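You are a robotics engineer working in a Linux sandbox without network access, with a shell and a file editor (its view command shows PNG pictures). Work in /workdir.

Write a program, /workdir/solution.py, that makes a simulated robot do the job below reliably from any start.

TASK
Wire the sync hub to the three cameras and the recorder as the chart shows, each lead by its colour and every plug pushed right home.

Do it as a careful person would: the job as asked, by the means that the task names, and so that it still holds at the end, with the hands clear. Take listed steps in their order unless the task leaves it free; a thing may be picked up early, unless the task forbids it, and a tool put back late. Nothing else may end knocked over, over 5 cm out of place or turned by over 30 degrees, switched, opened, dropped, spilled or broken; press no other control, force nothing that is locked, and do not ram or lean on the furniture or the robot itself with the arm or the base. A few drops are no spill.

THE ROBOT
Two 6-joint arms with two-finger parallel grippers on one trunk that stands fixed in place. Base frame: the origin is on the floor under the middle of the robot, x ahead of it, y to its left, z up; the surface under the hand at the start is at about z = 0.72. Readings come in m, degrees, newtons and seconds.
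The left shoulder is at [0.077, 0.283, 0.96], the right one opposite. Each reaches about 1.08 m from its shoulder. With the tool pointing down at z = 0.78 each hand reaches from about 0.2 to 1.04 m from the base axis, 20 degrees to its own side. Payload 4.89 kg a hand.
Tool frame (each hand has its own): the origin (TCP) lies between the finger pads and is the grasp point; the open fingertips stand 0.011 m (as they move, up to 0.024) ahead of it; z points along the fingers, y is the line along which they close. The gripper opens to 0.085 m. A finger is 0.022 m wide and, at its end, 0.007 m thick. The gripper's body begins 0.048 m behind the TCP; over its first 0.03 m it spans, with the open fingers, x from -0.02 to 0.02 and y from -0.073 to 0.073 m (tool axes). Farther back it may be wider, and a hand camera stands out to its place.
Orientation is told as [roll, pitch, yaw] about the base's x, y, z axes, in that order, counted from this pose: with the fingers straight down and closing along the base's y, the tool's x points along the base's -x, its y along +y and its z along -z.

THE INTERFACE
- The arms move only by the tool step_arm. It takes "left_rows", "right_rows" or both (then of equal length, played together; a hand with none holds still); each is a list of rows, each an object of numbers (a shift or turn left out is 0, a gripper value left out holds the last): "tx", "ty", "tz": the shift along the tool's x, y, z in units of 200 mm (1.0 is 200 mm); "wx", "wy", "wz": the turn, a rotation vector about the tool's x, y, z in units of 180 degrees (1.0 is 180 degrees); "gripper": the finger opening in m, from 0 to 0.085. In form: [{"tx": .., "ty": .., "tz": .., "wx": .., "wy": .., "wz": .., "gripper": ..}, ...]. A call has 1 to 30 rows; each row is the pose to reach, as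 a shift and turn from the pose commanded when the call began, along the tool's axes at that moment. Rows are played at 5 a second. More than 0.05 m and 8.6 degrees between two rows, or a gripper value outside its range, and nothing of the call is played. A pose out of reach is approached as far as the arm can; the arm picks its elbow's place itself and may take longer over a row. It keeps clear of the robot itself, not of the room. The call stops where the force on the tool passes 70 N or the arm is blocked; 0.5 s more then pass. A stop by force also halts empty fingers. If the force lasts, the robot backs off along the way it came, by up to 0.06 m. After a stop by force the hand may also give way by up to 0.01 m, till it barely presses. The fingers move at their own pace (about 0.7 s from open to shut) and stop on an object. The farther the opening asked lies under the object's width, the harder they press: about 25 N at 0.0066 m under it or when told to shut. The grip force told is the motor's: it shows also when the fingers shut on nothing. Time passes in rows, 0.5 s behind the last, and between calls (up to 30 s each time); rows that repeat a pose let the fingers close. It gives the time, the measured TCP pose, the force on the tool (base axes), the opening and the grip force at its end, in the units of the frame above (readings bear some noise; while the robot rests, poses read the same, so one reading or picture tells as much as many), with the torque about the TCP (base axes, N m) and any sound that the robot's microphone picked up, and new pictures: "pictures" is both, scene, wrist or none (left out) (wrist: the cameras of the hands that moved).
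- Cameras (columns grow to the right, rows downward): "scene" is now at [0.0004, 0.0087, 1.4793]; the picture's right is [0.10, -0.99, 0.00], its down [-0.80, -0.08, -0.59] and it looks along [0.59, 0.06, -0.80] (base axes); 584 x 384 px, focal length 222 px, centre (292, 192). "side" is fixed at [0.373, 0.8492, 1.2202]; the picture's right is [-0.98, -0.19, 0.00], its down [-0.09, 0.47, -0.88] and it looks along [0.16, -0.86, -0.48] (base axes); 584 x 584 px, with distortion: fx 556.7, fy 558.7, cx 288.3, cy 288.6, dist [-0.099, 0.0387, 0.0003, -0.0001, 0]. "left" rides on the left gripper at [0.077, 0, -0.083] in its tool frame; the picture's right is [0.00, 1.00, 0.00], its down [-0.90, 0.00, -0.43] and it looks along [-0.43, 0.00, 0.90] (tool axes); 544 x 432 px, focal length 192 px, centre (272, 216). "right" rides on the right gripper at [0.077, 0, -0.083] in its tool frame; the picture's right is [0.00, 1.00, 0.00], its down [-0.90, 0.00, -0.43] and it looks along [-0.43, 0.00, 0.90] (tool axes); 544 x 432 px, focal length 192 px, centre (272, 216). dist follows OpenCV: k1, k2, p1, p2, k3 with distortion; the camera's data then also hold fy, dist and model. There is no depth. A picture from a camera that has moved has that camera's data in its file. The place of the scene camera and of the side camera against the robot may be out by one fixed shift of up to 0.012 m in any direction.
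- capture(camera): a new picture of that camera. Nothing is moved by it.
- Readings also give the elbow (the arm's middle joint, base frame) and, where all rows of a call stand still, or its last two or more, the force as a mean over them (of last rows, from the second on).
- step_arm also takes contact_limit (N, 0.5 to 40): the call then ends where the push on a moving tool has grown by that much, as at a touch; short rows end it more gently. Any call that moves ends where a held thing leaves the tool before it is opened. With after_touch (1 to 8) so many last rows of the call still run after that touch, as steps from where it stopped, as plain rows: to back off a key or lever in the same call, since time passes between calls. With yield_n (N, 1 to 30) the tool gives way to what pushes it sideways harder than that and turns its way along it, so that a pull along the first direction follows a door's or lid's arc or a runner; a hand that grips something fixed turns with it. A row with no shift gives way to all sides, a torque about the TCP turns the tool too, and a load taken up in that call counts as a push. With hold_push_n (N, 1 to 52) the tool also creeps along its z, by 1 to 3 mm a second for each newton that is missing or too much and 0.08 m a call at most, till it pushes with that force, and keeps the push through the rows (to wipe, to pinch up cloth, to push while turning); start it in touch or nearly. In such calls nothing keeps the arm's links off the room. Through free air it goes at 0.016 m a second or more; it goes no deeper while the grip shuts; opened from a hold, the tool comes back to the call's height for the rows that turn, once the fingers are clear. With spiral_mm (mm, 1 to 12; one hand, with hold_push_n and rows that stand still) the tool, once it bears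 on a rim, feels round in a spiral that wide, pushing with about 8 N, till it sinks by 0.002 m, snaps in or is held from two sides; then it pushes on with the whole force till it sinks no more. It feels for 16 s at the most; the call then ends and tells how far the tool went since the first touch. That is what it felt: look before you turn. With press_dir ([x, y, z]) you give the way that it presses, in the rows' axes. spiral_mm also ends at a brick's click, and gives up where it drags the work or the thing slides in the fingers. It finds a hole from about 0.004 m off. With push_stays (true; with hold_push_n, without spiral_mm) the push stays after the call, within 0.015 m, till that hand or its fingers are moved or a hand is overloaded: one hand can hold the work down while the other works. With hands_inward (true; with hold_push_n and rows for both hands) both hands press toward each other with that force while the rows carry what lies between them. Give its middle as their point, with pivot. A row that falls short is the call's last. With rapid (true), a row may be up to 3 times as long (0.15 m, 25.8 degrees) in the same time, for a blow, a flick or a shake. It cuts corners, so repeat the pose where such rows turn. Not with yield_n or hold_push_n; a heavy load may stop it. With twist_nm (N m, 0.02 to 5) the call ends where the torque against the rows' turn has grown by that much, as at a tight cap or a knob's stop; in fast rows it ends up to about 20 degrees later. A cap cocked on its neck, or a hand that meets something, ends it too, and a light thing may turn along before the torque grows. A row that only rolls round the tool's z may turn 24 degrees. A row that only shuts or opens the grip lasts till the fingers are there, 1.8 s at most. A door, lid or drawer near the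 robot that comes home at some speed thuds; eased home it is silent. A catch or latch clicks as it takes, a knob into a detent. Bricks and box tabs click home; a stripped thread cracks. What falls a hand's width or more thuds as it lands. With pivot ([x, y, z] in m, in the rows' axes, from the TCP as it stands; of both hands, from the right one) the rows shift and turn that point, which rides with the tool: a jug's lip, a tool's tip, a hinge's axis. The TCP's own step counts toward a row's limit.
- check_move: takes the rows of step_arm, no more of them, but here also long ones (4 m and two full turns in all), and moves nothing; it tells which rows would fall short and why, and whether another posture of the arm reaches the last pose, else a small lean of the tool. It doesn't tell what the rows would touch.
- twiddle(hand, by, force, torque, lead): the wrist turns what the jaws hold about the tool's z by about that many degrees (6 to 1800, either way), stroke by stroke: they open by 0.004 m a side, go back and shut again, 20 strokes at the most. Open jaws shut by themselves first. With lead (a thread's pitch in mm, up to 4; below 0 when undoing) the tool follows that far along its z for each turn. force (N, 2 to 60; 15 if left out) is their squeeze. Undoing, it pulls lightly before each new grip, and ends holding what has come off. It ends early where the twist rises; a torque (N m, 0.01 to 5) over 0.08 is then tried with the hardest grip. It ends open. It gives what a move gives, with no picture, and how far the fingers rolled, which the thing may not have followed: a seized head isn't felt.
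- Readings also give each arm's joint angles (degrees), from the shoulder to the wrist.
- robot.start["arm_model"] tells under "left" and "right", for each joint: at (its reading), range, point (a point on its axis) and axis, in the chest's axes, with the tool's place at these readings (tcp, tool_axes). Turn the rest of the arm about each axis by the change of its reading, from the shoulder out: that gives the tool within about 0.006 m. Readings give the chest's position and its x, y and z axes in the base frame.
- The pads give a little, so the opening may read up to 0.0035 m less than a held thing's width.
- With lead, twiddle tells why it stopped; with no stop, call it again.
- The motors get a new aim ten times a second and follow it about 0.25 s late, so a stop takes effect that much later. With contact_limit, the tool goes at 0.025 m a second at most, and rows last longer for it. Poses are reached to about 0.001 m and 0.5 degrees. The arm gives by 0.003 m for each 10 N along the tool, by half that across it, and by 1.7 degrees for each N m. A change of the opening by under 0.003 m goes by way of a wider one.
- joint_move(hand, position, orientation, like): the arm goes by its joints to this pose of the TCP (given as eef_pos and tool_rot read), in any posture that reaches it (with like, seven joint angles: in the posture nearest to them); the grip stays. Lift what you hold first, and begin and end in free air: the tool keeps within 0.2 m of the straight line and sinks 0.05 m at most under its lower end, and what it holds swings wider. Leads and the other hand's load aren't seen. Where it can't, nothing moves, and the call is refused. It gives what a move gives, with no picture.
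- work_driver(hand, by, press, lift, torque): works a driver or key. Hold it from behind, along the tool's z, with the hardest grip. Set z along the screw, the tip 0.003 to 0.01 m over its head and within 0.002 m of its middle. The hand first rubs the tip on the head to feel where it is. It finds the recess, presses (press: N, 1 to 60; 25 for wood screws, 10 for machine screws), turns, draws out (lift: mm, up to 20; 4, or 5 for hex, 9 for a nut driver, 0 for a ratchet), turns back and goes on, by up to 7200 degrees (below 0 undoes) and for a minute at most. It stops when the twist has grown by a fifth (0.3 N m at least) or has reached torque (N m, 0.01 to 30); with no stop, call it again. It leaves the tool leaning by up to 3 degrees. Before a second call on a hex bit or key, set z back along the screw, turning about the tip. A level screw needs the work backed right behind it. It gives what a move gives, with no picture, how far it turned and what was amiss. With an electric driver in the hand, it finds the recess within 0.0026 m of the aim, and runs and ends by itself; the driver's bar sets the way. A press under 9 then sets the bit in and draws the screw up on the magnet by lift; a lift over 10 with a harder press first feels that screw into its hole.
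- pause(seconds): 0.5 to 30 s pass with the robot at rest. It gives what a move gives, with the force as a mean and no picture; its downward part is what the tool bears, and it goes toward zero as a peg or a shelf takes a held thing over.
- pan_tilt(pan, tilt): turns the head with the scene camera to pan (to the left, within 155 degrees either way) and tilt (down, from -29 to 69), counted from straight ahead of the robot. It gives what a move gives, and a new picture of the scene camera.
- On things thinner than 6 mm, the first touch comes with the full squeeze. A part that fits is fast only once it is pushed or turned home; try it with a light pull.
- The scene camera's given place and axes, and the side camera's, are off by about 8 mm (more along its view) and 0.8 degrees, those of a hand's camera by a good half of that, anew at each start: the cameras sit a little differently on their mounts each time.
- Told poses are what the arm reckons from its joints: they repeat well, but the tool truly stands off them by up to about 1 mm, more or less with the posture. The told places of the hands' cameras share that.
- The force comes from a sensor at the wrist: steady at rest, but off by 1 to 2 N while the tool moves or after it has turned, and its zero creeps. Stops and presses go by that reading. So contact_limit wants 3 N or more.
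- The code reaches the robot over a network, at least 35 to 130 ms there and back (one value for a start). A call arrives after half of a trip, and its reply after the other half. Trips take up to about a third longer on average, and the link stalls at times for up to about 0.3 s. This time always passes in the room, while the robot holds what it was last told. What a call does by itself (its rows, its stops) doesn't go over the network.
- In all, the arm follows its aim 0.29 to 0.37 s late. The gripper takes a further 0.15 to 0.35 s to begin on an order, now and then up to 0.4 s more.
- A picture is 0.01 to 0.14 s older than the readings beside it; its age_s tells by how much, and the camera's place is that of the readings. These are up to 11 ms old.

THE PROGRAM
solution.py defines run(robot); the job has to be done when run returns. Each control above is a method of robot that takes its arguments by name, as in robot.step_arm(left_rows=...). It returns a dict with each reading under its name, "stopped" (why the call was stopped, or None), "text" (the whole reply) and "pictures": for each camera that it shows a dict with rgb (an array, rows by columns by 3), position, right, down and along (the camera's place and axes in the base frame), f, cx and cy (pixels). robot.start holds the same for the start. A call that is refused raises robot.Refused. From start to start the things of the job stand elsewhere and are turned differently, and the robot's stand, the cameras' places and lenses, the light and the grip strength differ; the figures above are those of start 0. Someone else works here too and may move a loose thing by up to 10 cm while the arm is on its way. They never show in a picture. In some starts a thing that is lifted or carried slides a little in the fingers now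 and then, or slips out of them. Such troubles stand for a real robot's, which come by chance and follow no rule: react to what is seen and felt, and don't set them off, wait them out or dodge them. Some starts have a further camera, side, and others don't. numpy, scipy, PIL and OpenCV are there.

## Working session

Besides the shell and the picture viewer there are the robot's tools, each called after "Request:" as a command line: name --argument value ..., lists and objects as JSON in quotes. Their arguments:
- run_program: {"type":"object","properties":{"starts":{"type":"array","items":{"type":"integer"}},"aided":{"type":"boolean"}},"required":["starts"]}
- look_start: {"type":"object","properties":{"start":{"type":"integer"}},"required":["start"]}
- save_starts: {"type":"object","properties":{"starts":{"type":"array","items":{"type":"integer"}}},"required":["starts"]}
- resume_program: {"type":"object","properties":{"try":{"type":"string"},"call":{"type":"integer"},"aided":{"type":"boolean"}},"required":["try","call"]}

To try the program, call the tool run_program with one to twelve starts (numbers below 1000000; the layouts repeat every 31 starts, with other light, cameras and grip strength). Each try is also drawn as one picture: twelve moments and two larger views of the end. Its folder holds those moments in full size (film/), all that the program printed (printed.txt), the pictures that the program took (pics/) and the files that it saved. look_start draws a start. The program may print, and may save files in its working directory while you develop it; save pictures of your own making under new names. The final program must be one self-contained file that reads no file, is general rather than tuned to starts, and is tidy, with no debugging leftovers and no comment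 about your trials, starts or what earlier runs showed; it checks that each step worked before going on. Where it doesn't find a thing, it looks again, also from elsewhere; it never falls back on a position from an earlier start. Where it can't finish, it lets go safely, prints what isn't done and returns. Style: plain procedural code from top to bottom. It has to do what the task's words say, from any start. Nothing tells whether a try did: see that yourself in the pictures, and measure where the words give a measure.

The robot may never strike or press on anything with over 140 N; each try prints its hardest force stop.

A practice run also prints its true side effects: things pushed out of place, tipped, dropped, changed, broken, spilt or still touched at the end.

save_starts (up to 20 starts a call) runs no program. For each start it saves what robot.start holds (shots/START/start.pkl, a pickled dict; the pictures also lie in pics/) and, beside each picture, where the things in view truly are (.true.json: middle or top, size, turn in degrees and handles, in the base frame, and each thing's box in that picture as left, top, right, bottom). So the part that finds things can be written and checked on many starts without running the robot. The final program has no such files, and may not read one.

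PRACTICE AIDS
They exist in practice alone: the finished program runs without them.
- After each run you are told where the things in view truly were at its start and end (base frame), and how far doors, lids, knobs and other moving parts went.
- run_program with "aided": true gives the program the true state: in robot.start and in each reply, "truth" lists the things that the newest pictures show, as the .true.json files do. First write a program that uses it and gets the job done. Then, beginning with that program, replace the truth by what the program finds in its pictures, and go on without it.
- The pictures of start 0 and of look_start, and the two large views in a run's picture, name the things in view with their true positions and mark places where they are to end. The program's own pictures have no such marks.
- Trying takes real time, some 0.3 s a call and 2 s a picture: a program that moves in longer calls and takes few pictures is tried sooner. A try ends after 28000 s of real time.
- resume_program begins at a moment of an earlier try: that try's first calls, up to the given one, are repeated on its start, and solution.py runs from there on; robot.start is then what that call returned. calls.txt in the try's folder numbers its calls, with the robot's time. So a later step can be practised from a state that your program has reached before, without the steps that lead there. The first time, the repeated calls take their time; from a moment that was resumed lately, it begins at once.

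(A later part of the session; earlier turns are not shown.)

```bash
cd /workdir && cat src/p3_plugs.py src/p3_truth.py src/dev.py
```

```text
# ---------------------------------------------------------------- finding plugs
# A plug is its colour, the centre of its body and the bearing of its pin.

# What hides the bench: the devices (row coordinates) and the open gripper's +y half (tool frame).
DEVICE_BOXES = [((-0.037, 0.1), (-0.319, 0.29), (BENCH_Z, TOP_Z))]
DEVICE_BOXES += [((-0.047, 0.0), (left - 0.013, left + 0.013), (BENCH_Z + 0.008, TOP_Z - 0.008))
                 for name, (_, left) in SOCKETS.items() if 'camera' in name]
GRIPPER_BOXES = [((-0.012, 0.012), (0.0415, 0.057), (-0.025, 0.013)),
                 ((-0.02, 0.012), (0.036, 0.075), (-0.07, -0.024)),
                 ((-0.03, 0.012), (0.0, 0.075), (-0.11, -0.046))]


def colour_scores(view, grid, usable):
    """For each lead, how much each point of a grid has its colour: 0 for bare bench, 1 for a plug."""
    pixels = project(view, grid).astype(np.float32)
    image = cv2.remap(view['rgb'], pixels, None, cv2.INTER_LINEAR)
    _, nearest = ndimage.distance_transform_edt(~ndimage.binary_erosion(usable, iterations=3), return_indices=True)
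    mirrored = np.clip(2 * nearest - np.indices(usable.shape), 0, np.array(usable.shape)[:, None, None] - 1)
    filled = np.where(usable[..., None], image, np.median(image[usable], axis=0).astype(np.uint8))[tuple(mirrored)]
    size = int(0.04 / np.linalg.norm(grid[0, 1] - grid[0, 0])) * 2 + 1
    red, green, blue = cv2.split(image / (cv2.medianBlur(filled, size) + np.float32(1)))
    least, most = np.min([red, green, blue], axis=0), np.max([red, green, blue], axis=0)
    scores = {'white': (least - 1.08 - np.maximum(most - least - 0.15, 0)) / 0.2,
              'black': (0.72 - most - np.maximum(most - least - 0.05, 0) * 1.5) / 0.25,
              'green': (np.minimum(green - red, 1.3 * (green - blue)) - 0.05) / 0.3,
              'yellow': (np.minimum(green - blue, red - blue) - 0.1) / 0.5,
              'red': (red - green - 1.2 * abs(green - blue) - 0.07) / 0.42}
    return {colour: np.clip(score, 0, 1) * usable for colour, score in scores.items()}


def behind_boxes(eye, points, boxes):
    """Which points of a grid the boxes hide from an eye."""
    rays = np.moveaxis(points - eye + 1e-9, -1, 0).astype(np.float32, order='C')
    hidden = False
    for box in boxes:
        low, high = np.float32(np.transpose(box) - eye)[..., None, None] / rays
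        hidden |= np.minimum(low, high).max(axis=0, initial=0) < np.maximum(low, high).min(axis=0, initial=1)
    return hidden


def bench_scores(job, view, grid):
    """The colour scores of a grid over the bench, left at 0 where the view doesn't show the bench."""
    hidden = np.any(abs(project(view, grid) - view['centre']) > view['centre'], axis=2)
    hidden |= behind_boxes(to_row(job['row'], view['place']), to_row(job['row'], grid), DEVICE_BOXES)
    place, axes = view['tool']
    for half in (axes, axes * [1, -1, 1]):
        hidden |= behind_boxes((view['place'] - place) @ half, (grid - place) @ half, GRIPPER_BOXES)
    if hidden.mean() > 0.9:
        return dict.fromkeys(CHART, np.zeros(hidden.shape, np.float32))
    return colour_scores(view, grid, ~hidden)


def plug_template(width, angle, cell, slack):
    """Weights that give 1 on a plug's body with nothing of its colour beside it."""
    steps = np.arange(-int(0.03 / cell), int(0.03 / cell) + 1) * cell
    along = abs(steps[:, None] * np.cos(angle) + steps * np.sin(angle))
    across = abs(steps * np.cos(angle) - steps[:, None] * np.sin(angle))
    outside = np.maximum(along - HALF_LENGTH, across - width / 2)
    body = np.clip(0.5 - outside / cell, 0, 1)
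    rim = np.clip(1 - abs(outside - slack) / 0.003, 0, 1) * (across > 0.005)
    return (body / body.sum() - rim / rim.sum()).astype(np.float32)


def cable_strength(score, cell, index, angle):
    """How plainly a cable leaves the plug at this index in this direction."""
    along = np.arange(0.024, 0.066, 0.004)[:, None]
    across = np.linspace(-1, 1, 15) * (0.3 * along - 0.002)
    points = np.stack([along * np.sin(angle) + across * np.cos(angle), along * np.cos(angle) - across * np.sin(angle)], -1)
    return min(2 * np.median(sample(score, index[::-1] + points / cell).max(axis=1)), 1.0)


def plugs_in(job, colour, grid, score, slack):
    """The plugs of a colour on a grid that runs along the row's axes, the plainest first."""
    cell = np.linalg.norm(grid[0, 1] - grid[0, 0])
    angles = np.radians(np.arange(0, 180, 10))
    soft = cv2.GaussianBlur(score, (0, 0), 0.001 / cell)
    fits = np.array([cv2.filter2D(soft, -1, plug_template(WIDTH[colour], angle, cell, slack),
                                  borderType=cv2.BORDER_CONSTANT) for angle in angles])
    best = fits.max(axis=0)
    plugs = []
    for index in np.argwhere((best > 0.58) & (best == ndimage.maximum_filter(best, int(0.028 / cell)))):
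        near = np.s_[max(index[0] - 4, 0):index[0] + 5, max(index[1] - 4, 0):index[1] + 5]
        weights = np.maximum(fits[(slice(None), *near)] - best[tuple(index)] + 0.08, 0)
        centre = np.tensordot(weights.sum(axis=0), grid[near], 2) / weights.sum()
        axis = np.angle(weights.sum(axis=(1, 2)) @ np.exp(2j * angles)) / 2
        (cable, away), (stray, _) = sorted([(cable_strength(score, cell, index, a), a) for a in (axis, axis + np.pi)], reverse=True)
        if cable > 0.3:
            plugs.append({'colour': colour, 'centre': np.r_[centre[:2], BENCH_Z + HALF_HEIGHT],
                          'angle': wrap(job['row']['yaw'] + np.degrees(away) + 180),
                          'dbg': (best[tuple(index)], cable, stray),  #dev
                          'plainness': best[tuple(index)] + 0.3 * (cable - stray)})
    return sorted(plugs, key=lambda plug: -plug['plainness'])


def plugs_on_bench(job, colour, views):
    """The plugs of a colour in views from high above; notes where the other leads lie."""
    grid = from_row(job['row'], np.arange(-0.5, 0.03, 0.0015)[:, None], np.arange(-0.53, 0.53, 0.0015), BENCH_Z + 0.009)
    found, others = [], np.zeros(grid.shape[:2], bool)
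    for view in views:
        scores = bench_scores(job, view, grid)
        steep = np.linalg.norm((grid - view['place'])[..., :2], axis=2) < view['place'][2] - BENCH_Z
        found += plugs_in(job, colour, grid, scores.pop(colour) * steep, 0.006)
        others |= steep & (np.max(list(scores.values()), axis=0) > 0.5)
    job['others'] = grid[others]
    plugs = []
    for plug in sorted(found, key=lambda plug: -plug['plainness']):
        if all(np.linalg.norm(plug['centre'] - other['centre']) > 0.02 for other in plugs):
            plugs.append(plug)
    return plugs


def plug_from_close(job, plug, view):
    """The plug as a close view shows it, or None if it isn't there."""
    back, left, _ = to_row(job['row'], plug['centre'])
    steps = np.arange(-0.08, 0.08, 0.0008)
    grid = from_row(job['row'], back + steps[:, None], left + steps, BENCH_Z + 0.009)
    plugs = plugs_in(job, plug['colour'], grid, bench_scores(job, view, grid)[plug['colour']], 0.004)
    return next((seen for seen in plugs if np.linalg.norm(seen['centre'] - plug['centre']) < 0.03), None)


def true_plugs(views, colour):
    out = []
    for v in views:
        for t in v['truth']:
            if t['name'] == colour + ' plug' and t['tilt'] > 45 and t['centre'][2] < 0.75:
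                d = heading(t['yaw'] + 90)
                c = np.array(t['centre']) - d * (PIN_LENGTH[colour] - 0.010) / 2
                c[2] = BENCH_Z + HALF_HEIGHT
                if all(np.linalg.norm(c - o['centre']) > 0.01 for o in out):
                    out.append(dict(colour=colour, centre=c, angle=wrap(t['yaw'] + 90)))
    return out

def survey(job, colour):
    move_hands(job, {h: [camera_stance(job, -0.24, 0.2 * SIDE[h], 1.1, 0, 10)] for h in SIDE}, dict.fromkeys(SIDE, OPEN))
    return true_plugs([take_view(job, h) for h in SIDE], colour)

def spot_plug(job, hand, plug):
    found = [p for p in true_plugs([take_view(job, hand)], plug['colour']) if np.linalg.norm(p['centre'] - plug['centre']) < 0.04]
    return found[0] if found else None



# ======== dev only
import pickle as _pickle, sys as _sys, time as _time, traceback as _tb
_V = []
_LOG = open('log.txt', 'w')
_N = [0]
def log(*a):
    print(*[np.round(x, 4).tolist() if isinstance(x, (np.ndarray, float)) else x for x in a], file=_LOG, flush=True)
def _who():
    f = _sys._getframe(2); n = []
    while f and f.f_code.co_name not in ('run', '_run'):
        if f.f_code.co_name not in ('move', 'move_hands', 'w', '<listcomp>', '<dictcomp>'): n.append(f.f_code.co_name)
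        f = f.f_back
    return '<'.join(n[:2])
_take_view, _play, _run = take_view, play, run
class _Robot:
    def __init__(s, r): s.r = r; s.truth = None
    def __getattr__(s, k):
        a = getattr(s.r, k)
        if k in ('start', 'Refused'): return a
        def call(**kw):
            _N[0] += 1
            r = a(**kw)
            if k == 'capture': s.truth = r.get('truth')
            return r
        return call
def take_view(job, camera):
    v = _take_view(job, camera)
    v['truth'] = job['robot'].truth; v['n'] = len(_V)
    _V.append(dict({k: x for k, x in v.items() if k != 'rgb'}, tag=_who(), call=_N[0], row=job.get('row'), now=job.get('now'), plugged=dict(job.get('plugged', {})),
                   read={k: x for k, x in job['read'].items() if k not in ('pictures', 'arm_model', 'text', 'truth')}))
    log('  #%d view %d' % (_N[0], len(_V) - 1), camera, _V[-1]['tag'])
    return v
def play(job, rows, **o):
    ok = _play(job, rows, **o); r = job['read']
    log('  #%d t%.0f %s' % (_N[0], r['time'], _who()), *['%s %s %s F%s w%.1f' % (h[0], (np.array(r[h + '_eef_pos']) * 1000).round(1).tolist(), r[h + '_tool_rot'], r[h + '_contact_force'], r[h + '_grip_width'] * 1000) for h in rows],
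        'HEARD ' + str(r['heard']) if r.get('heard') else '', 'STOP ' + r['stopped'][11:90] if r['stopped'] else '')
    return ok
def run(robot):
    t = _time.process_time()
    try:
        _run(_Robot(robot))
    except Exception:
        log(_tb.format_exc()); raise
    finally:
        _pickle.dump(_V, open('views.pkl', 'wb')); log('cpu', _time.process_time() - t)
def peek(job, tag='', camera='side'):
    take_view(job, camera); _V[-1]['tag'] = tag
def held(job, hand, plug):
    v = take_view(job, hand); p, R = tool_pose(job, hand); colour = plug['colour']
    for t in v['truth'] or []:
        if t['name'] == colour + ' plug' and np.linalg.norm(t['centre'] - p) < 0.06:
            q = R.T @ (t['centre'] - p) - plug['hold']
            log('  in hand: pin %.1f y %.1f top %.1f' % (q @ PIN_WAY * 1000 - (PIN_LENGTH[colour] - 0.010) * 500, q[1] * 1000, q @ TOP_WAY * 1000), t['yaw'], t['tilt'])
```

```bash
cd /workdir && cat src/p4_job.py
```

```text
# ---------------------------------------------------------------- the job
LEAN = 55.0
PIN_WAY = np.array([np.cos(np.radians(LEAN)), 0.0, np.sin(np.radians(LEAN))])
TOP_WAY = np.array([np.sin(np.radians(LEAN)), 0.0, -np.cos(np.radians(LEAN))])
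HOLD = np.array([-FINGER_HALF_WIDTH, 0.0, TIP]) + 0.004 * TOP_WAY + 0.001 * PIN_WAY
PINCH = np.array([-0.004, 0.0, TIP + 0.004])


def park_stance(job, hand):
    return stance(from_row(job['row'], -0.28, 0.55 * SIDE[hand], 1.05), job['row']['yaw'], 0)


def camera_stance(job, back, left, z, yaw, pitch):
    return stance(from_row(job['row'], back, left, z), job['row']['yaw'] + yaw, pitch, CAMERA_PLACE)


def socket_place(job, socket):
    return from_row(job['row'], 0.0, SOCKETS[socket][1], TOP_Z)


def find_devices(job):
    move_hands(job, {'left': [np.array([0.42, 0.6, 1.05, 0, 0])], 'right': [np.array([0.35, -0.75, 1.05, 0, 0])]}, {})
    job['row'] = rough_row(take_view(job, 'scene'))
    move_hands(job, {h: [stance(from_row(job['row'], -0.17, 0.2 * SIDE[h], 1.0), job['row']['yaw'], 0)] for h in SIDE}, dict.fromkeys(SIDE, OPEN))
    first = [take_view(job, h) for h in SIDE]
    move_hands(job, {h: [camera_stance(job, -0.30, 0.2 * SIDE[h], 0.89, 0, 10)] for h in SIDE}, {})
    for h, v in zip(SIDE, first):
        job['mounts'][h] = fit_mount([v, take_view(job, h)])
    views = []
    for lefts in ((0.26, -0.08), (0.10, -0.24)):
        move_hands(job, {h: [camera_stance(job, -0.10, l, 0.89, 0, -15)] for h, l in zip(SIDE, lefts)}, {})
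        views += [take_view(job, h) for h in SIDE]
    job['row'] = exact_row(job['row'], views)
    log('row', job['row'])  #dev


def grasp_stance(plug):
    return stance(plug['centre'], wrap(plug['angle'] + 180), LEAN, HOLD)


def cramped(job, plug):
    """Whether the devices are in the way of the leaning hand."""
    goal = grasp_stance(plug)
    outline = np.array([[0, side * y, z] for side in (1, -1) for y, z in ((0.028, 0.024), (0.06, -0.04), (0.05, -0.2))])
    back, left, _ = to_row(job['row'], goal[:3] + outline @ tool_axes(*goal[3:]).T).T
    return np.any((back > [-0.047, -0.037, 0.0] * 2) & (left > -0.34) & (left < 0.31))


def insertion_yaws(socket, wide):
    outward = -np.sign(SOCKETS[socket][1])
    if wide:
        return [90.0 if socket == 'recorder data' else -90.0]
    if 'hub' in socket or 'data' in socket:
        return [0.0]
    return [30 * outward, 0.0, -20 * outward]


def choose(job, plugs, sockets):
    options = []
    for plug, socket, hand in itertools.product(plugs, sockets, SIDE):
        for rank, yaw in enumerate(insertion_yaws(socket, plug['colour'] == 'white')):
            margin = min(reach_margin(hand, grasp_stance(plug)),
                         reach_margin(hand, stance(socket_place(job, socket) + 0.1 * UP, job['row']['yaw'] + yaw, LEAN - 90, HOLD)))
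            failures = sum(np.linalg.norm(place - plug['centre']) < 0.015 for place in job['failed'])
            cost = 100 * max(0.02 - margin, 0) - min(margin, 0.15) + 0.1 * rank + 0.3 * ('hub' in socket) + cramped(job, plug) + 0.8 * failures
            options.append((cost, plug, socket, hand, yaw))
    return min(options, key=lambda option: option[0])[1:]


def pinch_out(job, hand, plug):
    row = job['row']
    yaw = (plug['angle'] - row['yaw']) % 180 - 90 + row['yaw']
    goal = stance(plug['centre'], yaw, -30, PINCH)
    over = shifted(goal, -0.03 * tool_axes(yaw, -30)[:, 2])
    move(job, hand, shifted(over, 0.03 * UP), over, grip=0.04)
    move(job, hand, goal, step=0.005, contact_limit=5)
    width = set_grip(job, hand, 0.02)
    log('  pinch', width)  #dev
    back, left, z = to_row(row, plug['centre'])
    target = stance(from_row(row, min(back - 0.03, -0.115), left, z + 0.002), row['yaw'], -30, PINCH)
    if width > 0.025:
        move(job, hand, shifted(goal, 0.004 * UP - 0.01 * heading(yaw)), shifted(goal, 0.02 * UP - 0.02 * heading(yaw)), shifted(target, 0.02 * UP), target, step=0.012)
    set_grip(job, hand, 0.04)
    move(job, hand, shifted(present_stance(job, hand), 0.08 * UP - 0.03 * heading(yaw)))


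def grasp(job, hand, plug):
    goal = grasp_stance(plug)
    move(job, hand, shifted(goal, 0.035 * UP), grip=0.045)
    plug = spot_plug(job, hand, plug)
    if plug is None:
        return None
    goal = grasp_stance(plug)
    move(job, hand, shifted(goal, 0.02 * UP), grip=WIDTH[plug['colour']] + 0.01)
    move(job, hand, goal, step=0.006, contact_limit=6)
    place, axes = tool_pose(job, hand)
    hold = axes.T @ (plug['centre'] - place) * [1, 0, 1]
    if np.linalg.norm(hold - HOLD) < 0.005 and 0.012 < set_grip(job, hand, 0) < 0.022:
        return dict(plug, hold=hold, wide=job['read'][hand + '_grip_width'] > 0.017)
    set_grip(job, hand, 0.03)
    move(job, hand, shifted(goal, 0.1 * UP))
    job['failed'].append(plug['centre'])
    return None


def lay_out(job, hand, plug, socket, yaw):
    row = job['row']
    side = -1 if socket == CHART[plug['colour']][0] else 1
    left = SOCKETS[socket][1]
    start = present_stance(job, hand)
    top = stance(from_row(row, -0.39, left + side * 0.14, 1.13), row['yaw'] + 90 * side, LEAN - 90, plug['hold'])
    first = shifted(start, 0.06 * UP + 0.02 * heading(start[3]))
    middle = np.r_[(first[:2] + top[:2]) / 2, 1.1, start[3], 0]
    move(job, hand, first, middle, step=0.03)
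    peek(job, 'lifting')  #dev
    move(job, hand, top, step=0.03)
    peek(job, 'hanging')  #dev
    move(job, hand, shifted(top, -0.06 * UP), stance(from_row(row, -0.1, left, 0.88), row['yaw'] + yaw, LEAN - 90, plug['hold']), step=0.025)


def raise_loop(job, hand, plug, socket, yaw):
    row = job['row']
    left = SOCKETS[socket][1]
    start = present_stance(job, hand)
    move(job, hand, shifted(start, 0.06 * UP + 0.03 * heading(start[3])),
         stance(from_row(row, -0.2, left, 0.95), row['yaw'], LEAN - 90, plug['hold']),
         stance(from_row(row, -0.03, left, 0.97), row['yaw'], LEAN - 90, plug['hold']), step=0.03)
    peek(job, 'high')  #dev
    move(job, hand, stance(from_row(row, 0.0, left, 0.84), row['yaw'], LEAN - 90, plug['hold']),
         stance(from_row(row, 0.0, left, 0.83), row['yaw'] + yaw, LEAN - 90, plug['hold']), step=0.03)


def insert(job, hand, plug, socket, yaw):
    goal = stance(socket_place(job, socket) + (HALF_LENGTH + PIN_LENGTH[plug['colour']]) * UP, job['row']['yaw'] + yaw, LEAN - 90, plug['hold'])
    move(job, hand, shifted(goal, 0.03 * UP), shifted(goal, 0.008 * UP), step=0.02)
    held(job, hand, plug); peek(job, 'over')  #dev
    if job['read'][hand + '_grip_width'] > 0.01:
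        job['heard'] = ''
        move(job, hand, shifted(goal, 0.004 * UP), shifted(goal, -0.008 * UP), step=0.003, contact_limit=4)
        play(job, {hand: [{'tx': 0.0}] * 3}, hold_push_n=20, spiral_mm=5, press_dir=PIN_WAY.tolist())
        p, R = tool_pose(job, hand)
        log('  RESULT', plug['colour'], socket, job['heard'], 1000 * (p + R @ plug['hold'] - socket_place(job, socket)))
        if 'snap' in job['heard']:
            job['plugged'][socket] = plug['colour']
    set_grip(job, hand, 0.028)
    s = present_stance(job, hand)
    back = -heading(s[3])
    move(job, hand, shifted(s, 0.03 * back + 0.02 * UP), shifted(s, 0.08 * back - 0.06 * heading(job['row']['yaw']) + 0.08 * UP), step=0.02)


def work_on(job, colour):
    plugs = survey(job, colour)
    peek(job, 'survey')  #dev
    sockets = [socket for socket in CHART[colour] if socket not in job['plugged']]
    log(colour, [(to_row(job['row'], p['centre'])[:2].round(3).tolist(), round(p['angle'])) for p in plugs])  #dev
    if not plugs:
        return False
    plug, socket, hand, yaw = choose(job, plugs, sockets)
    log('->', socket, hand, yaw, to_row(job['row'], plug['centre']))  #dev
    look = stance(plug['centre'] + 0.18 * UP, grasp_stance(plug)[3], 25, CAMERA_PLACE)
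    move_hands(job, {hand: [shifted(look, 0.1 * UP), look], OTHER[hand]: [park_stance(job, OTHER[hand])]}, {})
    plug = spot_plug(job, hand, plug)
    if plug is None:
        return True
    if cramped(job, plug) or any(np.linalg.norm(place - plug['centre']) < 0.015 for place in job['failed']):
        job['failed'].append(plug['centre'])
        pinch_out(job, hand, plug)
        return True
    plug = grasp(job, hand, plug)
    if plug is None:
        return True
    held(job, hand, plug)  #dev
    if colour == 'white' and not plug['wide']:
        yaw = 0.0
    (lay_out if len(sockets) == 2 else raise_loop)(job, hand, plug, socket, yaw)
    insert(job, hand, plug, socket, yaw)
    return True


def run(robot):
    job = {'robot': robot, 'read': robot.start, 'heard': '', 'mounts': {}, 'plugged': {}, 'failed': []}
    find_devices(job)
    for colour in CHART:
        for _ in range(5):
            if all(s in job['plugged'] for s in CHART[colour]) or not work_on(job, colour):
                break
    survey(job, 'red')
    peek(job, 'end')  #dev
    print(len(job['plugged']), 'plugged')
```

```bash
cd /workdir && cat tools/lib.py tools/brief.py tools/seat.py tools/show.py && ls runs/008_start21 runs/008_start21/film && sed -n 1,60p runs/008_start21/log.txt
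```

```text
import pickle,glob,cv2,numpy as np,os
def load(run,rgb=True):
    run=run if os.path.isdir(run) else '/workdir/runs/'+run
    V=pickle.load(open(run+'/views.pkl','rb'))
    F=sorted([f for f in glob.glob(run+'/pics/*.png') if not os.path.basename(f).startswith('000_')],key=lambda f:int(os.path.basename(f).split('_')[0]))
    assert len(F)==len(V),(len(F),len(V))
    for v,f in zip(V,F):
        v['file']=f
        if rgb: pic(v)
    return V
def pic(v):
    if 'rgb' not in v: v['rgb']=np.ascontiguousarray(cv2.imread(v['file'])[:,:,::-1])
    return v
import sys,re,glob
for a in sys.argv[1:]:
  for run in sorted(glob.glob('/workdir/runs/'+a)):
    print('==',run.split('/')[-1]);line=''
    for l in open(run+'/log.txt'):
        l=l.rstrip()
        if l.startswith('  #'):
            n=l.split()[0]
            if 'HEARD' in l and 'snap' not in l: line+=' [%s %s %s]'%(n,l.split()[2],l.split('HEARD')[1].split('STOP')[0].strip())
            elif 'STOP' in l and 'insert' not in l and 'push' not in l: line+=' [%s stop %s]'%(n,l.split()[2].split('<')[0])
            m=re.search(r'view (\d+)',l)
            if m: last=m.group(1)
        elif l.startswith('  '):
            l=re.sub(r'(\.\d)\d+',r'\1',l) if 'RESULT' in l else l
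            line+=' |'+re.sub(r'RESULT \w+ \w+ \w+ +','',l.strip()).replace('in hand: pin','h').replace(' y ',' ').replace(' top ',' ')
        elif l.startswith('->'): line+=' '+l.split('[')[0]+'v'+last+n
        elif not l.startswith('row'):
            if line: print(line)
            line=l.replace('0.','.').replace(', ',',')
    print(line)
import sys;sys.path.insert(0,'/workdir/tools')
from lib import *
exec(open('/workdir/src/p1_base.py').read())
for a in sys.argv[1:]:
 for run in sorted(glob.glob('/workdir/runs/'+a)):
  V=load(run,False);H={}
  for i,v in enumerate(V):
    for t in v['truth'] or []:
        if 'plug' in t['name'] and v.get('row') and i>8:
            q=np.array(t['centre'])-v['row']['origin']
            for s,(k,l) in SOCKETS.items():
                if np.hypot(q[0],q[1]-l)<0.005 and q[2]<0.786:
                    e=(round(q[2]*1000)-770,t['tilt'])
                    if s not in H or H[s][-1][1]!=e: H.setdefault(s,[]).append((v['call'],e))
  print(run[-12:],' ; '.join(s+' '+' '.join('#%d:%d/%d'%(c,*e) for c,e in h) for s,h in H.items()))
# show.py run cols scale sel...   (sel: view index, or cam name, or tag substring) -> v/a.png
import sys;sys.path.insert(0,'/workdir/tools')
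from lib import *
ims=[];cols=int(sys.argv[2]);s=float(sys.argv[3])
for run in sys.argv[1].split(','):
  V=load(run,False)
  for a in sys.argv[4:]:
    for i in ([int(a)%len(V)] if a.lstrip('-').isdigit() else [i for i,v in enumerate(V) if v['camera']==a or a in v['tag']]):
        v=pic(V[i]);im=v['rgb'][:,:,::-1]
        if v['camera'] in('left','right'): im=im[::-1,::-1]
        elif v.get('row'):
            d=(v['row']['origin']+[-0.17,0,0.85]-v['place'])@v['axes'];u=(d[:2]/d[2]*v['f']+v['centre']).astype(int);w=int(0.44*v['f']/d[2]);h=w*432//544
            im=cv2.getRectSubPix(np.ascontiguousarray(im),(2*w,2*h),(float(u[0]),float(u[1])))
        im=cv2.resize(np.ascontiguousarray(im),(int(544*s),int(432*s)),interpolation=cv2.INTER_CUBIC if 544*s>=im.shape[1] else cv2.INTER_AREA)
        cv2.putText(im,f"{run.split('start')[-1]}:{i} {v['camera'][0]} {v['tag'][:22]}",(3,14),0,0.45,(0,255,255),1); ims.append(im)
while len(ims)%cols: ims.append(ims[0]*0)
cv2.imwrite('/workdir/v/a.png',np.vstack([np.hstack(ims[i:i+cols]) for i in range(0,len(ims),cols)]))
runs/008_start21:
calls.txt
film
film.png
log.txt
pics
printed.txt
solution.py
views.pkl

runs/008_start21/film:
00_0s.png
01_23s.png
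02_42s.png
03_69s.png
04_98s.png
05_141s.png
06_168s.png
07_212s.png
08_269s.png
09_338s.png
10_396s.png
11_470s.png
  #1 t4 find_devices l [420.6, 599.4, 1049.7] [0.0, 0.1, -0.1] F[0.4, -0.1, 0.6] w85.1 r [349.7, -749.8, 1049.9] [0.1, -0.1, 0.1] F[0.3, 0.0, -0.1] w85.1  
  #2 view 0 scene find_devices
  #3 t8 find_devices l [594.0, 199.9, 1000.6] [0.1, 0.0, -0.1] F[-0.4, -0.3, 0.3] w85.1 r [592.0, -200.9, 998.4] [0.0, 0.4, -0.4] F[-0.1, -0.4, -0.1] w85.1  
  #4 view 1 left find_devices
  #5 view 2 right find_devices
  #6 t10 find_devices l [526.4, 200.3, 795.4] [0.0, 10.1, -0.4] F[-0.1, -0.1, 0.3] w85.1 r [523.1, -200.3, 795.1] [-0.3, 9.6, -0.4] F[-0.2, -0.1, 0.8] w85.1  
  #7 view 3 left find_devices
  #8 view 4 right find_devices
  #9 t13 find_devices l [760.4, 258.0, 831.1] [0.1, -14.9, -0.7] F[-1.1, -0.3, 0.2] w85.1 r [759.0, -82.0, 830.8] [0.3, -14.7, -0.8] F[-0.2, -0.9, -1.2] w85.1  
  #10 view 5 left find_devices
  #11 view 6 right find_devices
  #12 t16 find_devices l [758.3, 98.6, 830.6] [-0.3, -15.5, -0.5] F[0.0, -0.4, -0.4] w85.1 r [755.6, -241.9, 830.0] [0.0, -15.0, -0.5] F[-0.6, -1.0, -1.0] w85.1  
  #13 view 7 left find_devices
  #14 view 8 right find_devices
row {'origin': array([7.66769587e-01, 3.62240602e-04, 0.00000000e+00]), 'yaw': np.float64(-0.041831140528245214)}
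  #15 t18 survey<work_on l [589.7, 200.4, 1006.1] [0.2, 10.1, 0.2] F[0.3, 0.1, 0.3] w85.1 r [588.0, -199.8, 1004.5] [-0.1, 9.6, 0.0] F[0.6, 0.6, 0.0] w85.1  
  #16 view 9 left survey<work_on
  #17 view 10 right survey<work_on
  #18 view 11 side peek<work_on
white [([-0.154, 0.294], 85), ([-0.2, -0.197], -95)]
-> recorder data right 90.0 [-0.1997, -0.197, 0.7275]
  #19 t23 work_on r [568.5, -161.6, 800.3] [0.2, 25.2, 84.9] F[-0.9, -1.6, 0.5] w85.1 l [487.6, 549.8, 1049.4] [-0.1, 0.2, 0.0] F[-0.2, -0.3, 0.1] w85.1  
  #20 view 12 right spot_plug<work_on
  #21 t25 grasp<work_on r [568.9, -182.0, 781.4] [-0.3, 54.6, 85.2] F[-0.9, -0.2, 1.1] w45.1  
  #22 view 13 right spot_plug<grasp
  #23 t27 grasp<work_on r [567.9, -182.1, 766.5] [0.4, 55.2, 85.4] F[-0.6, -0.9, 1.6] w29.2  
  #24 t28 grasp<work_on r [568.8, -182.1, 746.2] [0.5, 55.3, 85.4] F[-0.4, 0.4, 0.1] w29.2  
  #25 t30 set_grip<grasp r [568.8, -181.6, 746.2] [-0.1, 55.2, 84.5] F[-0.1, 0.2, -0.5] w19.2  
  #26 view 14 right held<work_on
  in hand: pin 1.4 y -0.6 top 0.5 175.0 90
  #27 t33 lay_out<work_on r [516.4, -152.3, 968.5] [-0.1, 24.5, 84.9] F[-0.9, -0.8, -2.0] w0.0 HEARD thud STOP row 11 (right hand): the held thing left the tool; the commanded pose is now th
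  #28 view 15 side peek<lay_out
  #29 t35 lay_out<work_on r [376.2, -124.6, 1144.1] [-0.2, -34.6, 90.1] F[-1.8, -3.6, -3.6] w0.0  
  #30 view 16 side peek<lay_out
  #31 t39 lay_out<work_on r [666.2, -264.6, 893.5] [0.2, -35.2, 90.1] F[-1.5, -3.3, -3.9] w0.0  
  #32 t42 insert<work_on r [766.8, -265.5, 808.1] [0.1, -35.2, 89.7] F[-1.4, -2.5, -3.8] w0.0  
  #33 view 17 right held<insert
  #34 view 18 side peek<insert
  #35 t44 set_grip<insert r [766.6, -265.5, 808.0] [0.1, -35.2, 89.7] F[-1.1, -2.7, -3.4] w28.1  
  #36 t46 insert<work_on r [706.0, -345.2, 888.2] [0.0, -35.2, 89.7] F[-1.0, -3.6, -3.6] w28.1  
  #37 t49 survey<work_on l [588.6, 200.2, 1005.4] [0.1, 10.0, 0.1] F[-0.6, 0.5, 0.4] w85.1 r [588.0, -199.0, 1005.0] [-0.2, 9.9, 0.0] F[1.3, 1.6, -1.1] w85.1  
  #38 view 19 left survey<work_on
  #39 view 20 right survey<work_on
  #40 view 21 side peek<work_on
white [([-0.154, 0.296], 83), ([-0.247, -0.188], -113)]
-> recorder data right 90.0 [-0.2468, -0.188, 0.7275]
  #41 t53 work_on r [533.9, -155.3, 799.8] [-0.1, 25.1, 66.8] F[-0.1, -0.3, -1.3] w85.1 l [487.8, 551.4, 1049.2] [-0.2, 0.0, 0.0] F[0.1, -1.0, 0.1] w85.1  
  #42 view 22 right spot_plug<work_on
  #43 t54 grasp<work_on r [525.9, -174.1, 781.7] [-0.1, 54.7, 67.0] F[-0.1, 1.0, 0.3] w45.1  
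  #44 view 23 right spot_plug<grasp
  #45 t56 grasp<work_on r [525.0, -174.1, 766.0] [0.3, 55.4, 67.3] F[0.4, 1.4, 0.8] w29.2  
  #46 t58 grasp<work_on r [525.2, -174.1, 746.8] [0.2, 54.9, 67.1] F[0.3, 0.2, -0.3] w29.2  
  #47 t59 set_grip<grasp r [526.1, -173.8, 746.9] [0.1, 54.9, 67.1] F[-0.6, -0.4, -0.7] w19.2  
  #48 view 24 right held<work_on
  in hand: pin 0.2 y -0.5 top 0.4 157.0 90
  #49 t63 lay_out<work_on r [454.2, -140.6, 1099.3] [-0.1, 0.0, 67.0] F[-1.1, -2.6, -3.3] w19.2  
  #50 view 25 side peek<lay_out
  #51 t65 lay_out<work_on r [376.9, -125.9, 1144.5] [-0.4, -35.1, 90.2] F[-1.2, -4.7, -4.9] w19.2  
  #52 view 26 side peek<lay_out
  #53 t69 lay_out<work_on r [665.1, -266.1, 892.8] [0.3, -35.1, 89.9] F[-1.4, -4.4, -4.2] w19.2  
```

View /workdir/start0/pics/000_side.png

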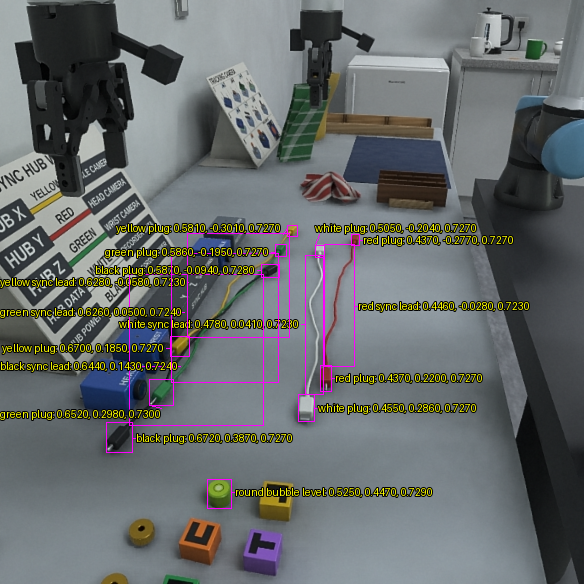

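```bash
cd /workdir && python3 tools/show.py 008_start21 4 0.62 side && python3 tools/brief.py '008_start21'
```

```text
== 008_start21
white [([-.154,.294],85),([-.2,-.197],-95)] -> recorder data right 90.0 v11#18 |h 1.4 -0.6 0.5 175.0 90 [#27 lay_out<work_on thud]
white [([-.154,.296],83),([-.247,-.188],-113)] -> recorder data right 90.0 v21#40 |h 0.2 -0.5 0.4 157.0 90 |h 0.5 -0.6 1.0 180.0 1 |snap [0.0, -0.1, 15.0]
white [([-.295,-.024],-31)] -> hub data right -90.0 v31#64 |h -2.2 -0.1 4.5 -122.0 85 |h -2.4 0.3 3.1 1.0 175 |[2.0, -4.9, 19.3]
white []
black [([-.088,.344],83),([-.146,-.146],-97)] -> recorder power right 30.0 v43#92 |h -0.0 -0.1 -0.3 174.0 90 |h -0.4 -1.1 -0.6 120.0 4 |snap [-0.4, 0.0, 13.8]
black [([-.332,-.108],160)] -> hub power right 0.0 v53#116 |h -0.7 -0.0 0.7 97.0 91 |h -0.0 -0.5 0.1 1.0 1 |snap [-0.7, 0.1, 13.8]
green [([-.043,.35],86),([-.056,-.144],-92)] -> wrist camera left -30.0 v62#138 |pinch 0.03
green [([-.117,.351],94),([-.056,-.139],-90)] -> wrist camera left -30.0 v66#150 |h -0.1 0.0 0.6 3.0 90 |h 0.3 0.1 1.1 60.0 1 |snap [0.5, -0.6, 14.6]
green [([-.333,-.021],27)] -> hub Z left 0.0 v76#174 |h -0.0 0.1 3.5 -62.0 101 |h 1.4 -0.2 3.9 90.0 169 |[5.0, -3.4, 31.4]
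green []
yellow [([-.153,.192],73),([-.156,-.295],-89)] -> table camera right 30.0 v88#202 |h 0.0 0.6 0.5 -17.0 90 |h 0.7 -0.1 0.5 120.0 5 |snap [0.7, 0.4, 16.0]
yellow [([-.356,.044],163)] -> hub X left 0.0 v98#227 |h 0.2 0.2 0.4 148.0 91 |h 1.0 -0.5 0.8 0.0 1 |snap [0.6, -0.5, 15.7]
red [([-.313,.26],86),([-.287,-.227],-74)] -> head camera left -30.0 v107#249 |h 0.0 -0.5 0.6 -4.0 90 |h -0.3 0.1 0.2 60.0 0 |snap [0.5, -0.7, 15.1]
red [([-.297,.061],-161)] -> hub Y left 0.0 v117#273 |h 0.0 0.1 0.6 -68.0 90 |h 0.4 0.3 0.5 -179.0 1 |snap [0.4, -0.3, 15.6]
cpu 3.3018
```

View /workdir/v/a.png

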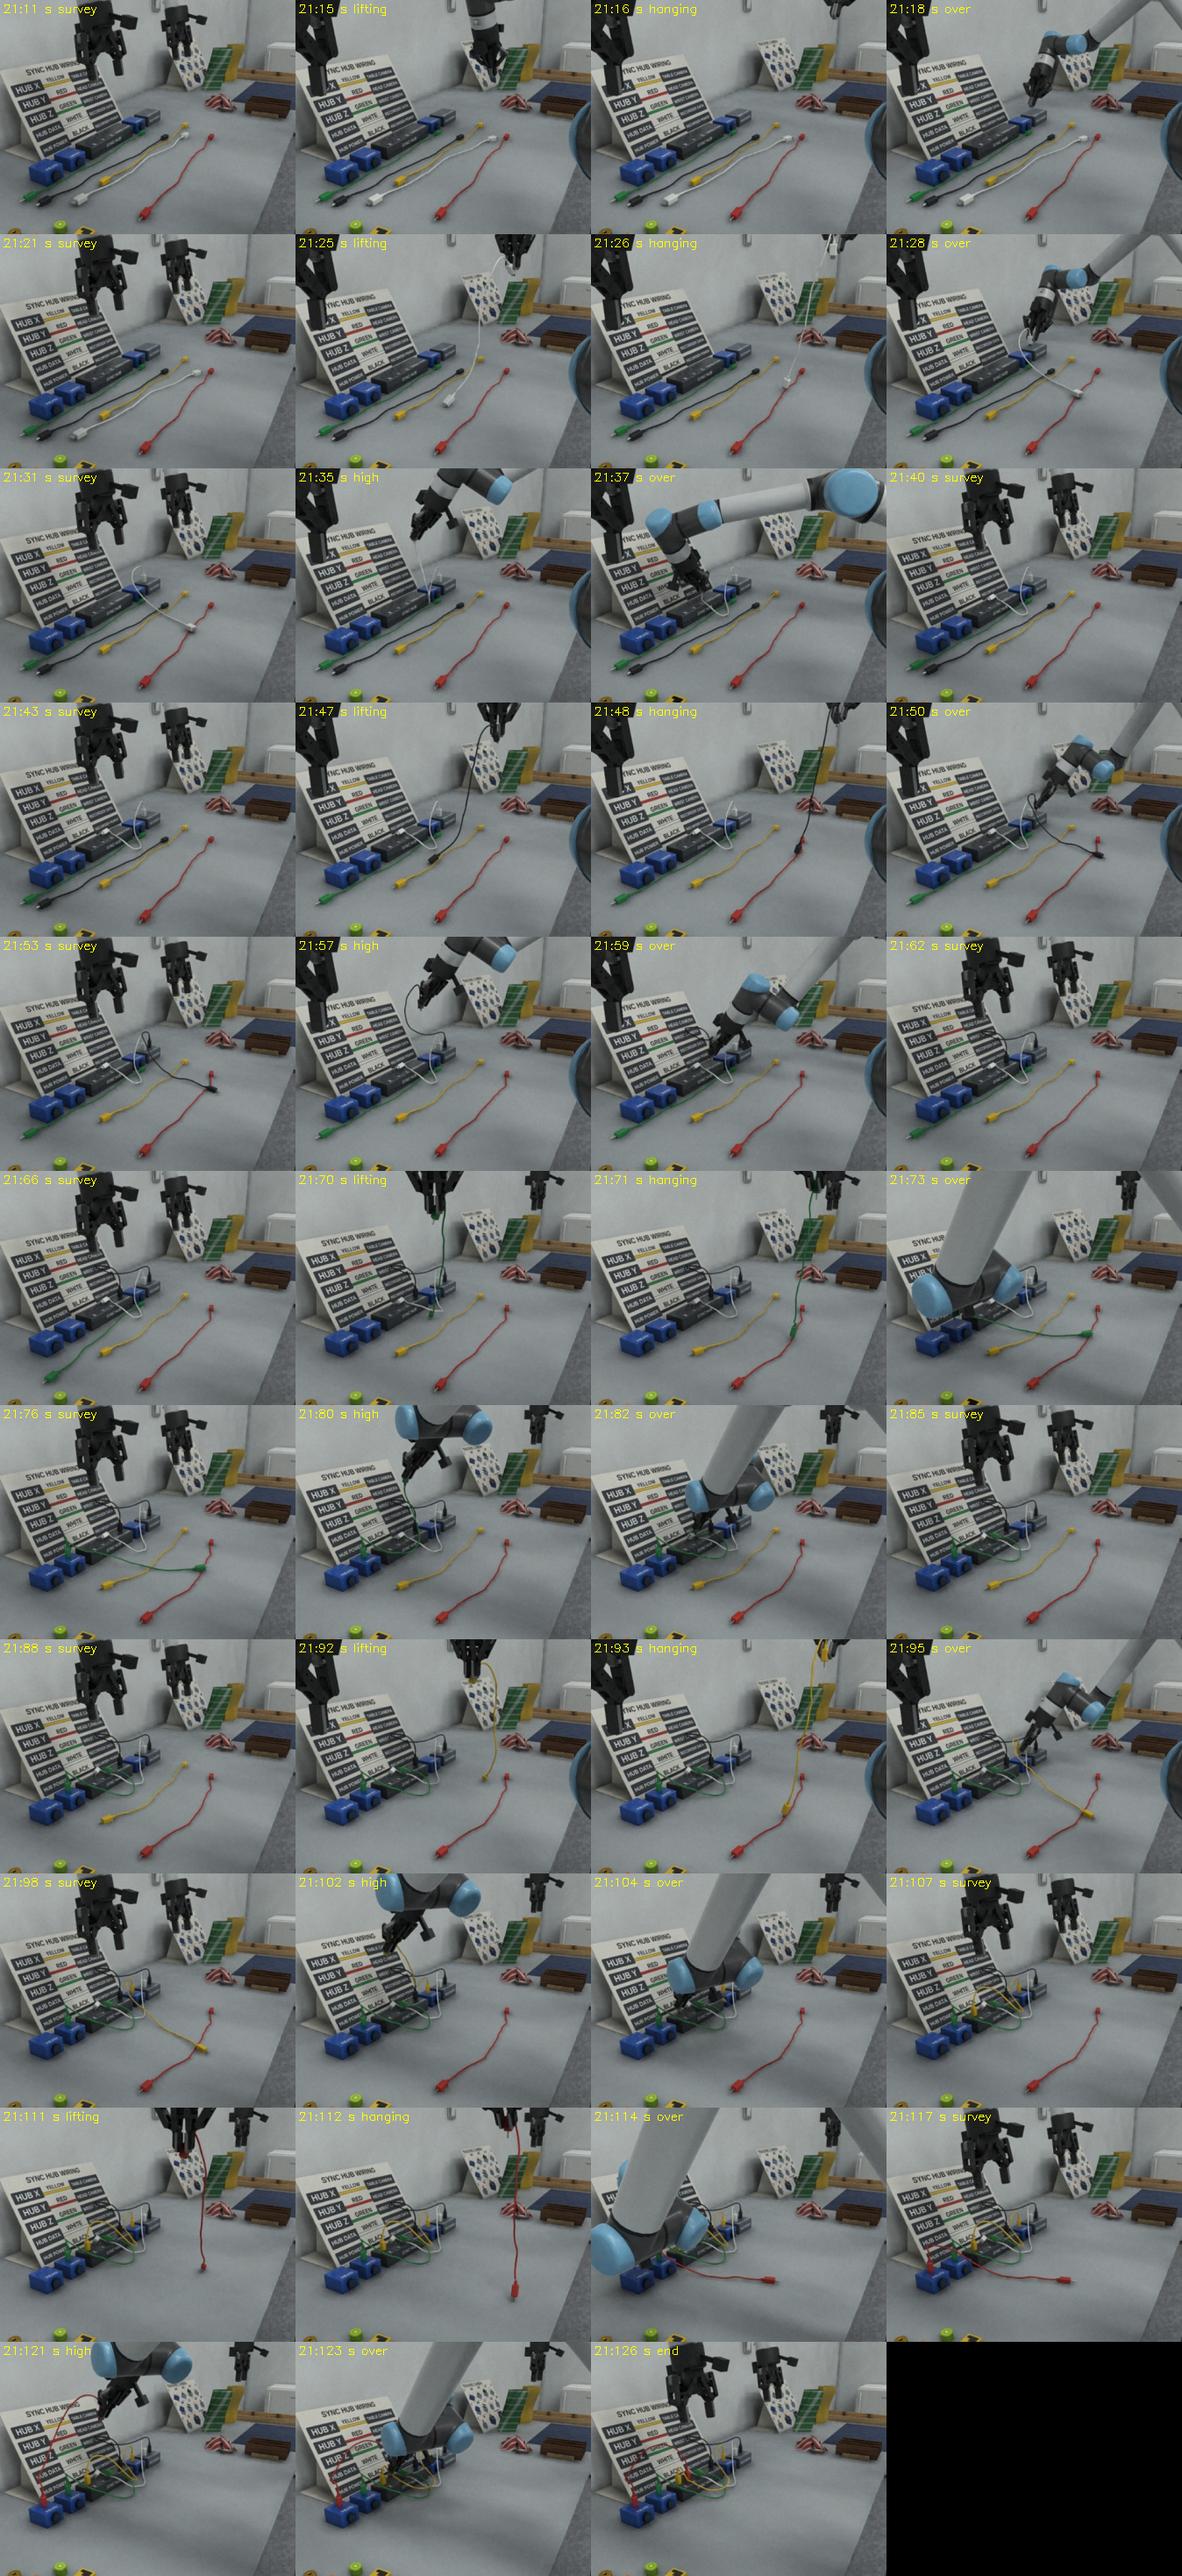

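```bash
cd /workdir && python3 tools/seat.py '008_start*' 2>&1 | cut -c1-900; grep -h RESULT runs/008_start{0,7,16,18}/log.txt | sed 's/  RESULT //' | tr '\n' ';' | sed -E 's/(\.[0-9])[0-9]+/\1/g'; for s in $(seq 0 30); do ls shots/$s/pics | grep -c side.png; done | tr '\n' ' '
```

```text
s/008_start0 recorder data #41:8/1 ; hub data #64:8/0 ; recorder power #88:8/2 ; hub power #110:7/1 ; table camera #194:6/1 ; head camera #246:5/1 ; hub Y #268:5/1
/008_start16 recorder data #41:8/2 #58:8/1 ; recorder power #122:8/3 ; hub power #144:7/1 ; wrist camera #168:5/1 #260:5/0 ; table camera #238:5/1 #306:5/0 ; hub X #260:7/1 ; head camera #284:5/1 ; hub Y #306:5/0
/008_start18 recorder data #40:8/1 #50:8/0 ; hub data #62:8/0 ; recorder power #87:8/3 ; hub power #109:7/2 ; wrist camera #145:5/1 #225:5/0 ; table camera #203:5/1 #225:5/0 ; hub X #225:8/1 ; head camera #253:5/1 ; hub Y #275:5/1
/008_start21 recorder data #62:8/1 #79:8/0 #114:8/1 #196:8/0 #225:8/1 #293:8/0 ; recorder power #114:7/0 ; hub power #136:7/2 #247:8/2 ; hub Z #160:4/90 ; wrist camera #172:5/1 #186:5/0 ; table camera #225:5/1 #286:5/0 ; hub X #247:5/1 #286:5/0 ; head camera #271:5/0 ; hub Y #293:5/1
Traceback (most recent call last):
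  File "/workdir/tools/seat.py", line 6, in <module>
    V=load(run,False);H={}
  File "/workdir/tools/lib.py", line 6, in load
    assert len(F)==len(V),(len(F),len(V))
           ^^^^^^^^^^^^^^
AssertionError: (6, 5)
white recorder data   snap [-0.5, 0.0, 16.5];white hub data   snap [1.2, -0.2, 20.2];black recorder power   snap [-0.5, -0.0, 15.7];black hub power   snap [-1.0, -0.3, 15.4];yellow table camera   snap [-0.6, 0.3, 15.3];yellow hub X    [5.0, -3.1, 30.7];red head camera   snap [-0.6, 0.6, 16.2];red hub Y   snap [-0.4, -0.1, 14.5];white recorder data   snap [0.1, 0.1, 15.0];white hub data   snap [2.1, 0.4, 21.4];black recorder power   snap [-0.6, 0.0, 15.9];green wrist camera   snap [-0.7, 0.6, 15.7];green hub Z   snap [-0.8, 0.1, 14.9];yellow table camera   snap [-0.6, -0.2, 16.7];yellow hub X   snap [0.1, 1.0, 15.4];red head camera   snap [-0.6, 0.7, 15.6];red hub Y   snap [-0.7, 0.2, 15.9];white recorder data   snap [1.3, -1.1, 13.8];white hub data    [3.6, 1.0, 23.1];black recorder power   snap [-0.3, -0.1, 15.0];black hub power   snap [0.2, 0.1, 14.8];green wrist camera   snap [0.5, 0.5, 14.4];yellow table camera   snap [0.2, -0.2, 15.1];yellow hub X   snap [2.2, 0.5, 15.4];red head camera   snap [0.4, 0.6, 14.5];red hub Y   snap [0.7, -0.0, 15.4];white recorder data   snap [0.2, 0.1, 15.4];white hub data   snap [2.1, 0.1, 19.7];black recorder power   snap [2.3, 1.4, 16.9];black hub power   snap [0.1, 0.2, 16.7];green wrist camera   snap [0.6, -0.2, 15.6];yellow table camera   snap [0.4, 0.1, 15.5];yellow hub X    [0.7, 1.4, 18.3];red head camera   snap [-0.1, 0.0, 15.5];red hub Y   snap [0.0, -0.0, 15.0];1 1 1 1 1 1 1 1 1 1 1 1 1 1 1 1 1 1 1 1 1 1 1 1 1 1 1 1 1 1 1 
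```

```bash
cd /workdir && grep -B22 -m1 'RESULT white hub data' runs/008_start0/log.txt | grep -v view | cut -c1-170; grep -B6 -m1 'RESULT white hub data' runs/008_start18/log.txt | grep -v view| cut -c1-170; grep -B6 -m1 'RESULT black hub' runs/008_start0/log.txt | grep -v view| cut -c1-170
```

```text
white [([-0.307, -0.101], 139)]
-> hub data left -90.0 [-0.307, -0.1013, 0.7275]
  #44 t68 work_on l [436.5, -73.3, 800.2] [0.1, 25.0, -41.1] F[-1.0, 1.0, -0.3] w85.3 r [438.8, -499.1, 1050.1] [-0.1, 0.3, 0.1] F[2.8, 1.3, -0.4] w85.3  
  #46 t70 grasp<work_on l [421.8, -60.8, 781.5] [0.2, 54.9, -41.0] F[-0.6, 0.5, -0.4] w45.2  
  #48 t72 grasp<work_on l [421.7, -59.8, 766.4] [-0.5, 55.3, -41.0] F[-0.8, 0.6, -0.5] w29.3  
  #49 t73 grasp<work_on l [421.6, -59.9, 746.2] [0.2, 55.0, -41.0] F[0.5, -0.4, 0.5] w29.3  
  #50 t74 set_grip<grasp l [422.0, -60.9, 746.8] [0.2, 55.0, -40.9] F[0.1, 0.1, 1.6] w15.1 HEARD thud 
  in hand: pin 5.9 y -0.2 top 1.9 156.0 91
  #52 t78 raise_loop<work_on l [478.8, -23.0, 907.8] [-0.3, -3.0, -14.6] F[0.2, -0.1, 0.0] w15.1  
  #53 t81 raise_loop<work_on l [668.8, 7.8, 984.6] [0.2, -35.0, -0.3] F[1.0, -0.4, -0.1] w15.1  
  #55 t83 raise_loop<work_on l [699.2, 7.6, 844.0] [0.2, -35.0, 0.1] F[0.9, -1.3, 0.7] w15.1  
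  #56 t84 insert<work_on l [699.0, 7.6, 808.2] [-0.4, -35.1, 0.1] F[0.7, -0.5, 0.5] w15.1  
  in hand: pin 5.4 y -0.5 top 1.7 -1.0 1
  #59 t86 insert<work_on l [699.1, 7.5, 805.5] [0.2, -35.0, 0.2] F[-0.1, 0.2, 0.3] w15.1  STOP row 5 (left hand): the force on the tool changed by as much as was asked; t
  #60 t90 insert<work_on l [699.7, 7.2, 795.9] [0.1, -37.1, 0.6] F[-0.8, -0.6, 0.8] w14.8 HEARD snap STOP row 3 (left hand): it sank and bears again, or is held from two 
  RESULT white hub data   snap [1.2981, -0.2745, 20.2568]
  #54 t78 insert<work_on l [747.0, -42.9, 809.1] [-0.1, -35.2, 0.1] F[3.4, 1.0, -0.3] w15.1  
  in hand: pin 4.7 y -0.1 top 0.9 -1.0 0
  #57 t80 insert<work_on l [746.9, -42.9, 805.9] [0.0, -34.7, 0.0] F[0.1, 0.3, 0.6] w15.1  STOP row 4 (left hand): the force on the tool changed by as much as was asked; 
  #58 t86 insert<work_on l [748.9, -43.1, 796.2] [0.3, -36.3, 0.1] F[0.3, -0.1, 1.0] w15.1 HEARD snap STOP row 3 (left hand): it sank and bears again, or is held from two
  RESULT white hub data   snap [2.1077, 0.1781, 19.7167]
  #102 t157 insert<work_on l [699.1, -35.6, 809.5] [0.2, -35.1, -0.5] F[0.2, 0.2, -0.2] w15.1  
  in hand: pin -0.0 y -0.3 top 0.3 0.0 1
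  #105 t159 insert<work_on l [699.1, -35.8, 800.6] [0.2, -35.0, 0.0] F[-0.1, 0.2, -0.7] w15.1  STOP row 6 (left hand): the force on the tool changed by as much as was ask
  #106 t163 insert<work_on l [697.9, -35.8, 791.3] [0.0, -37.1, 0.4] F[-0.6, -0.2, 0.7] w15.1 HEARD snap STOP row 3 (left hand): it sank and bears again, or is held from 
  RESULT black hub power   snap [-1.0341, -0.3844, 15.4281]
```

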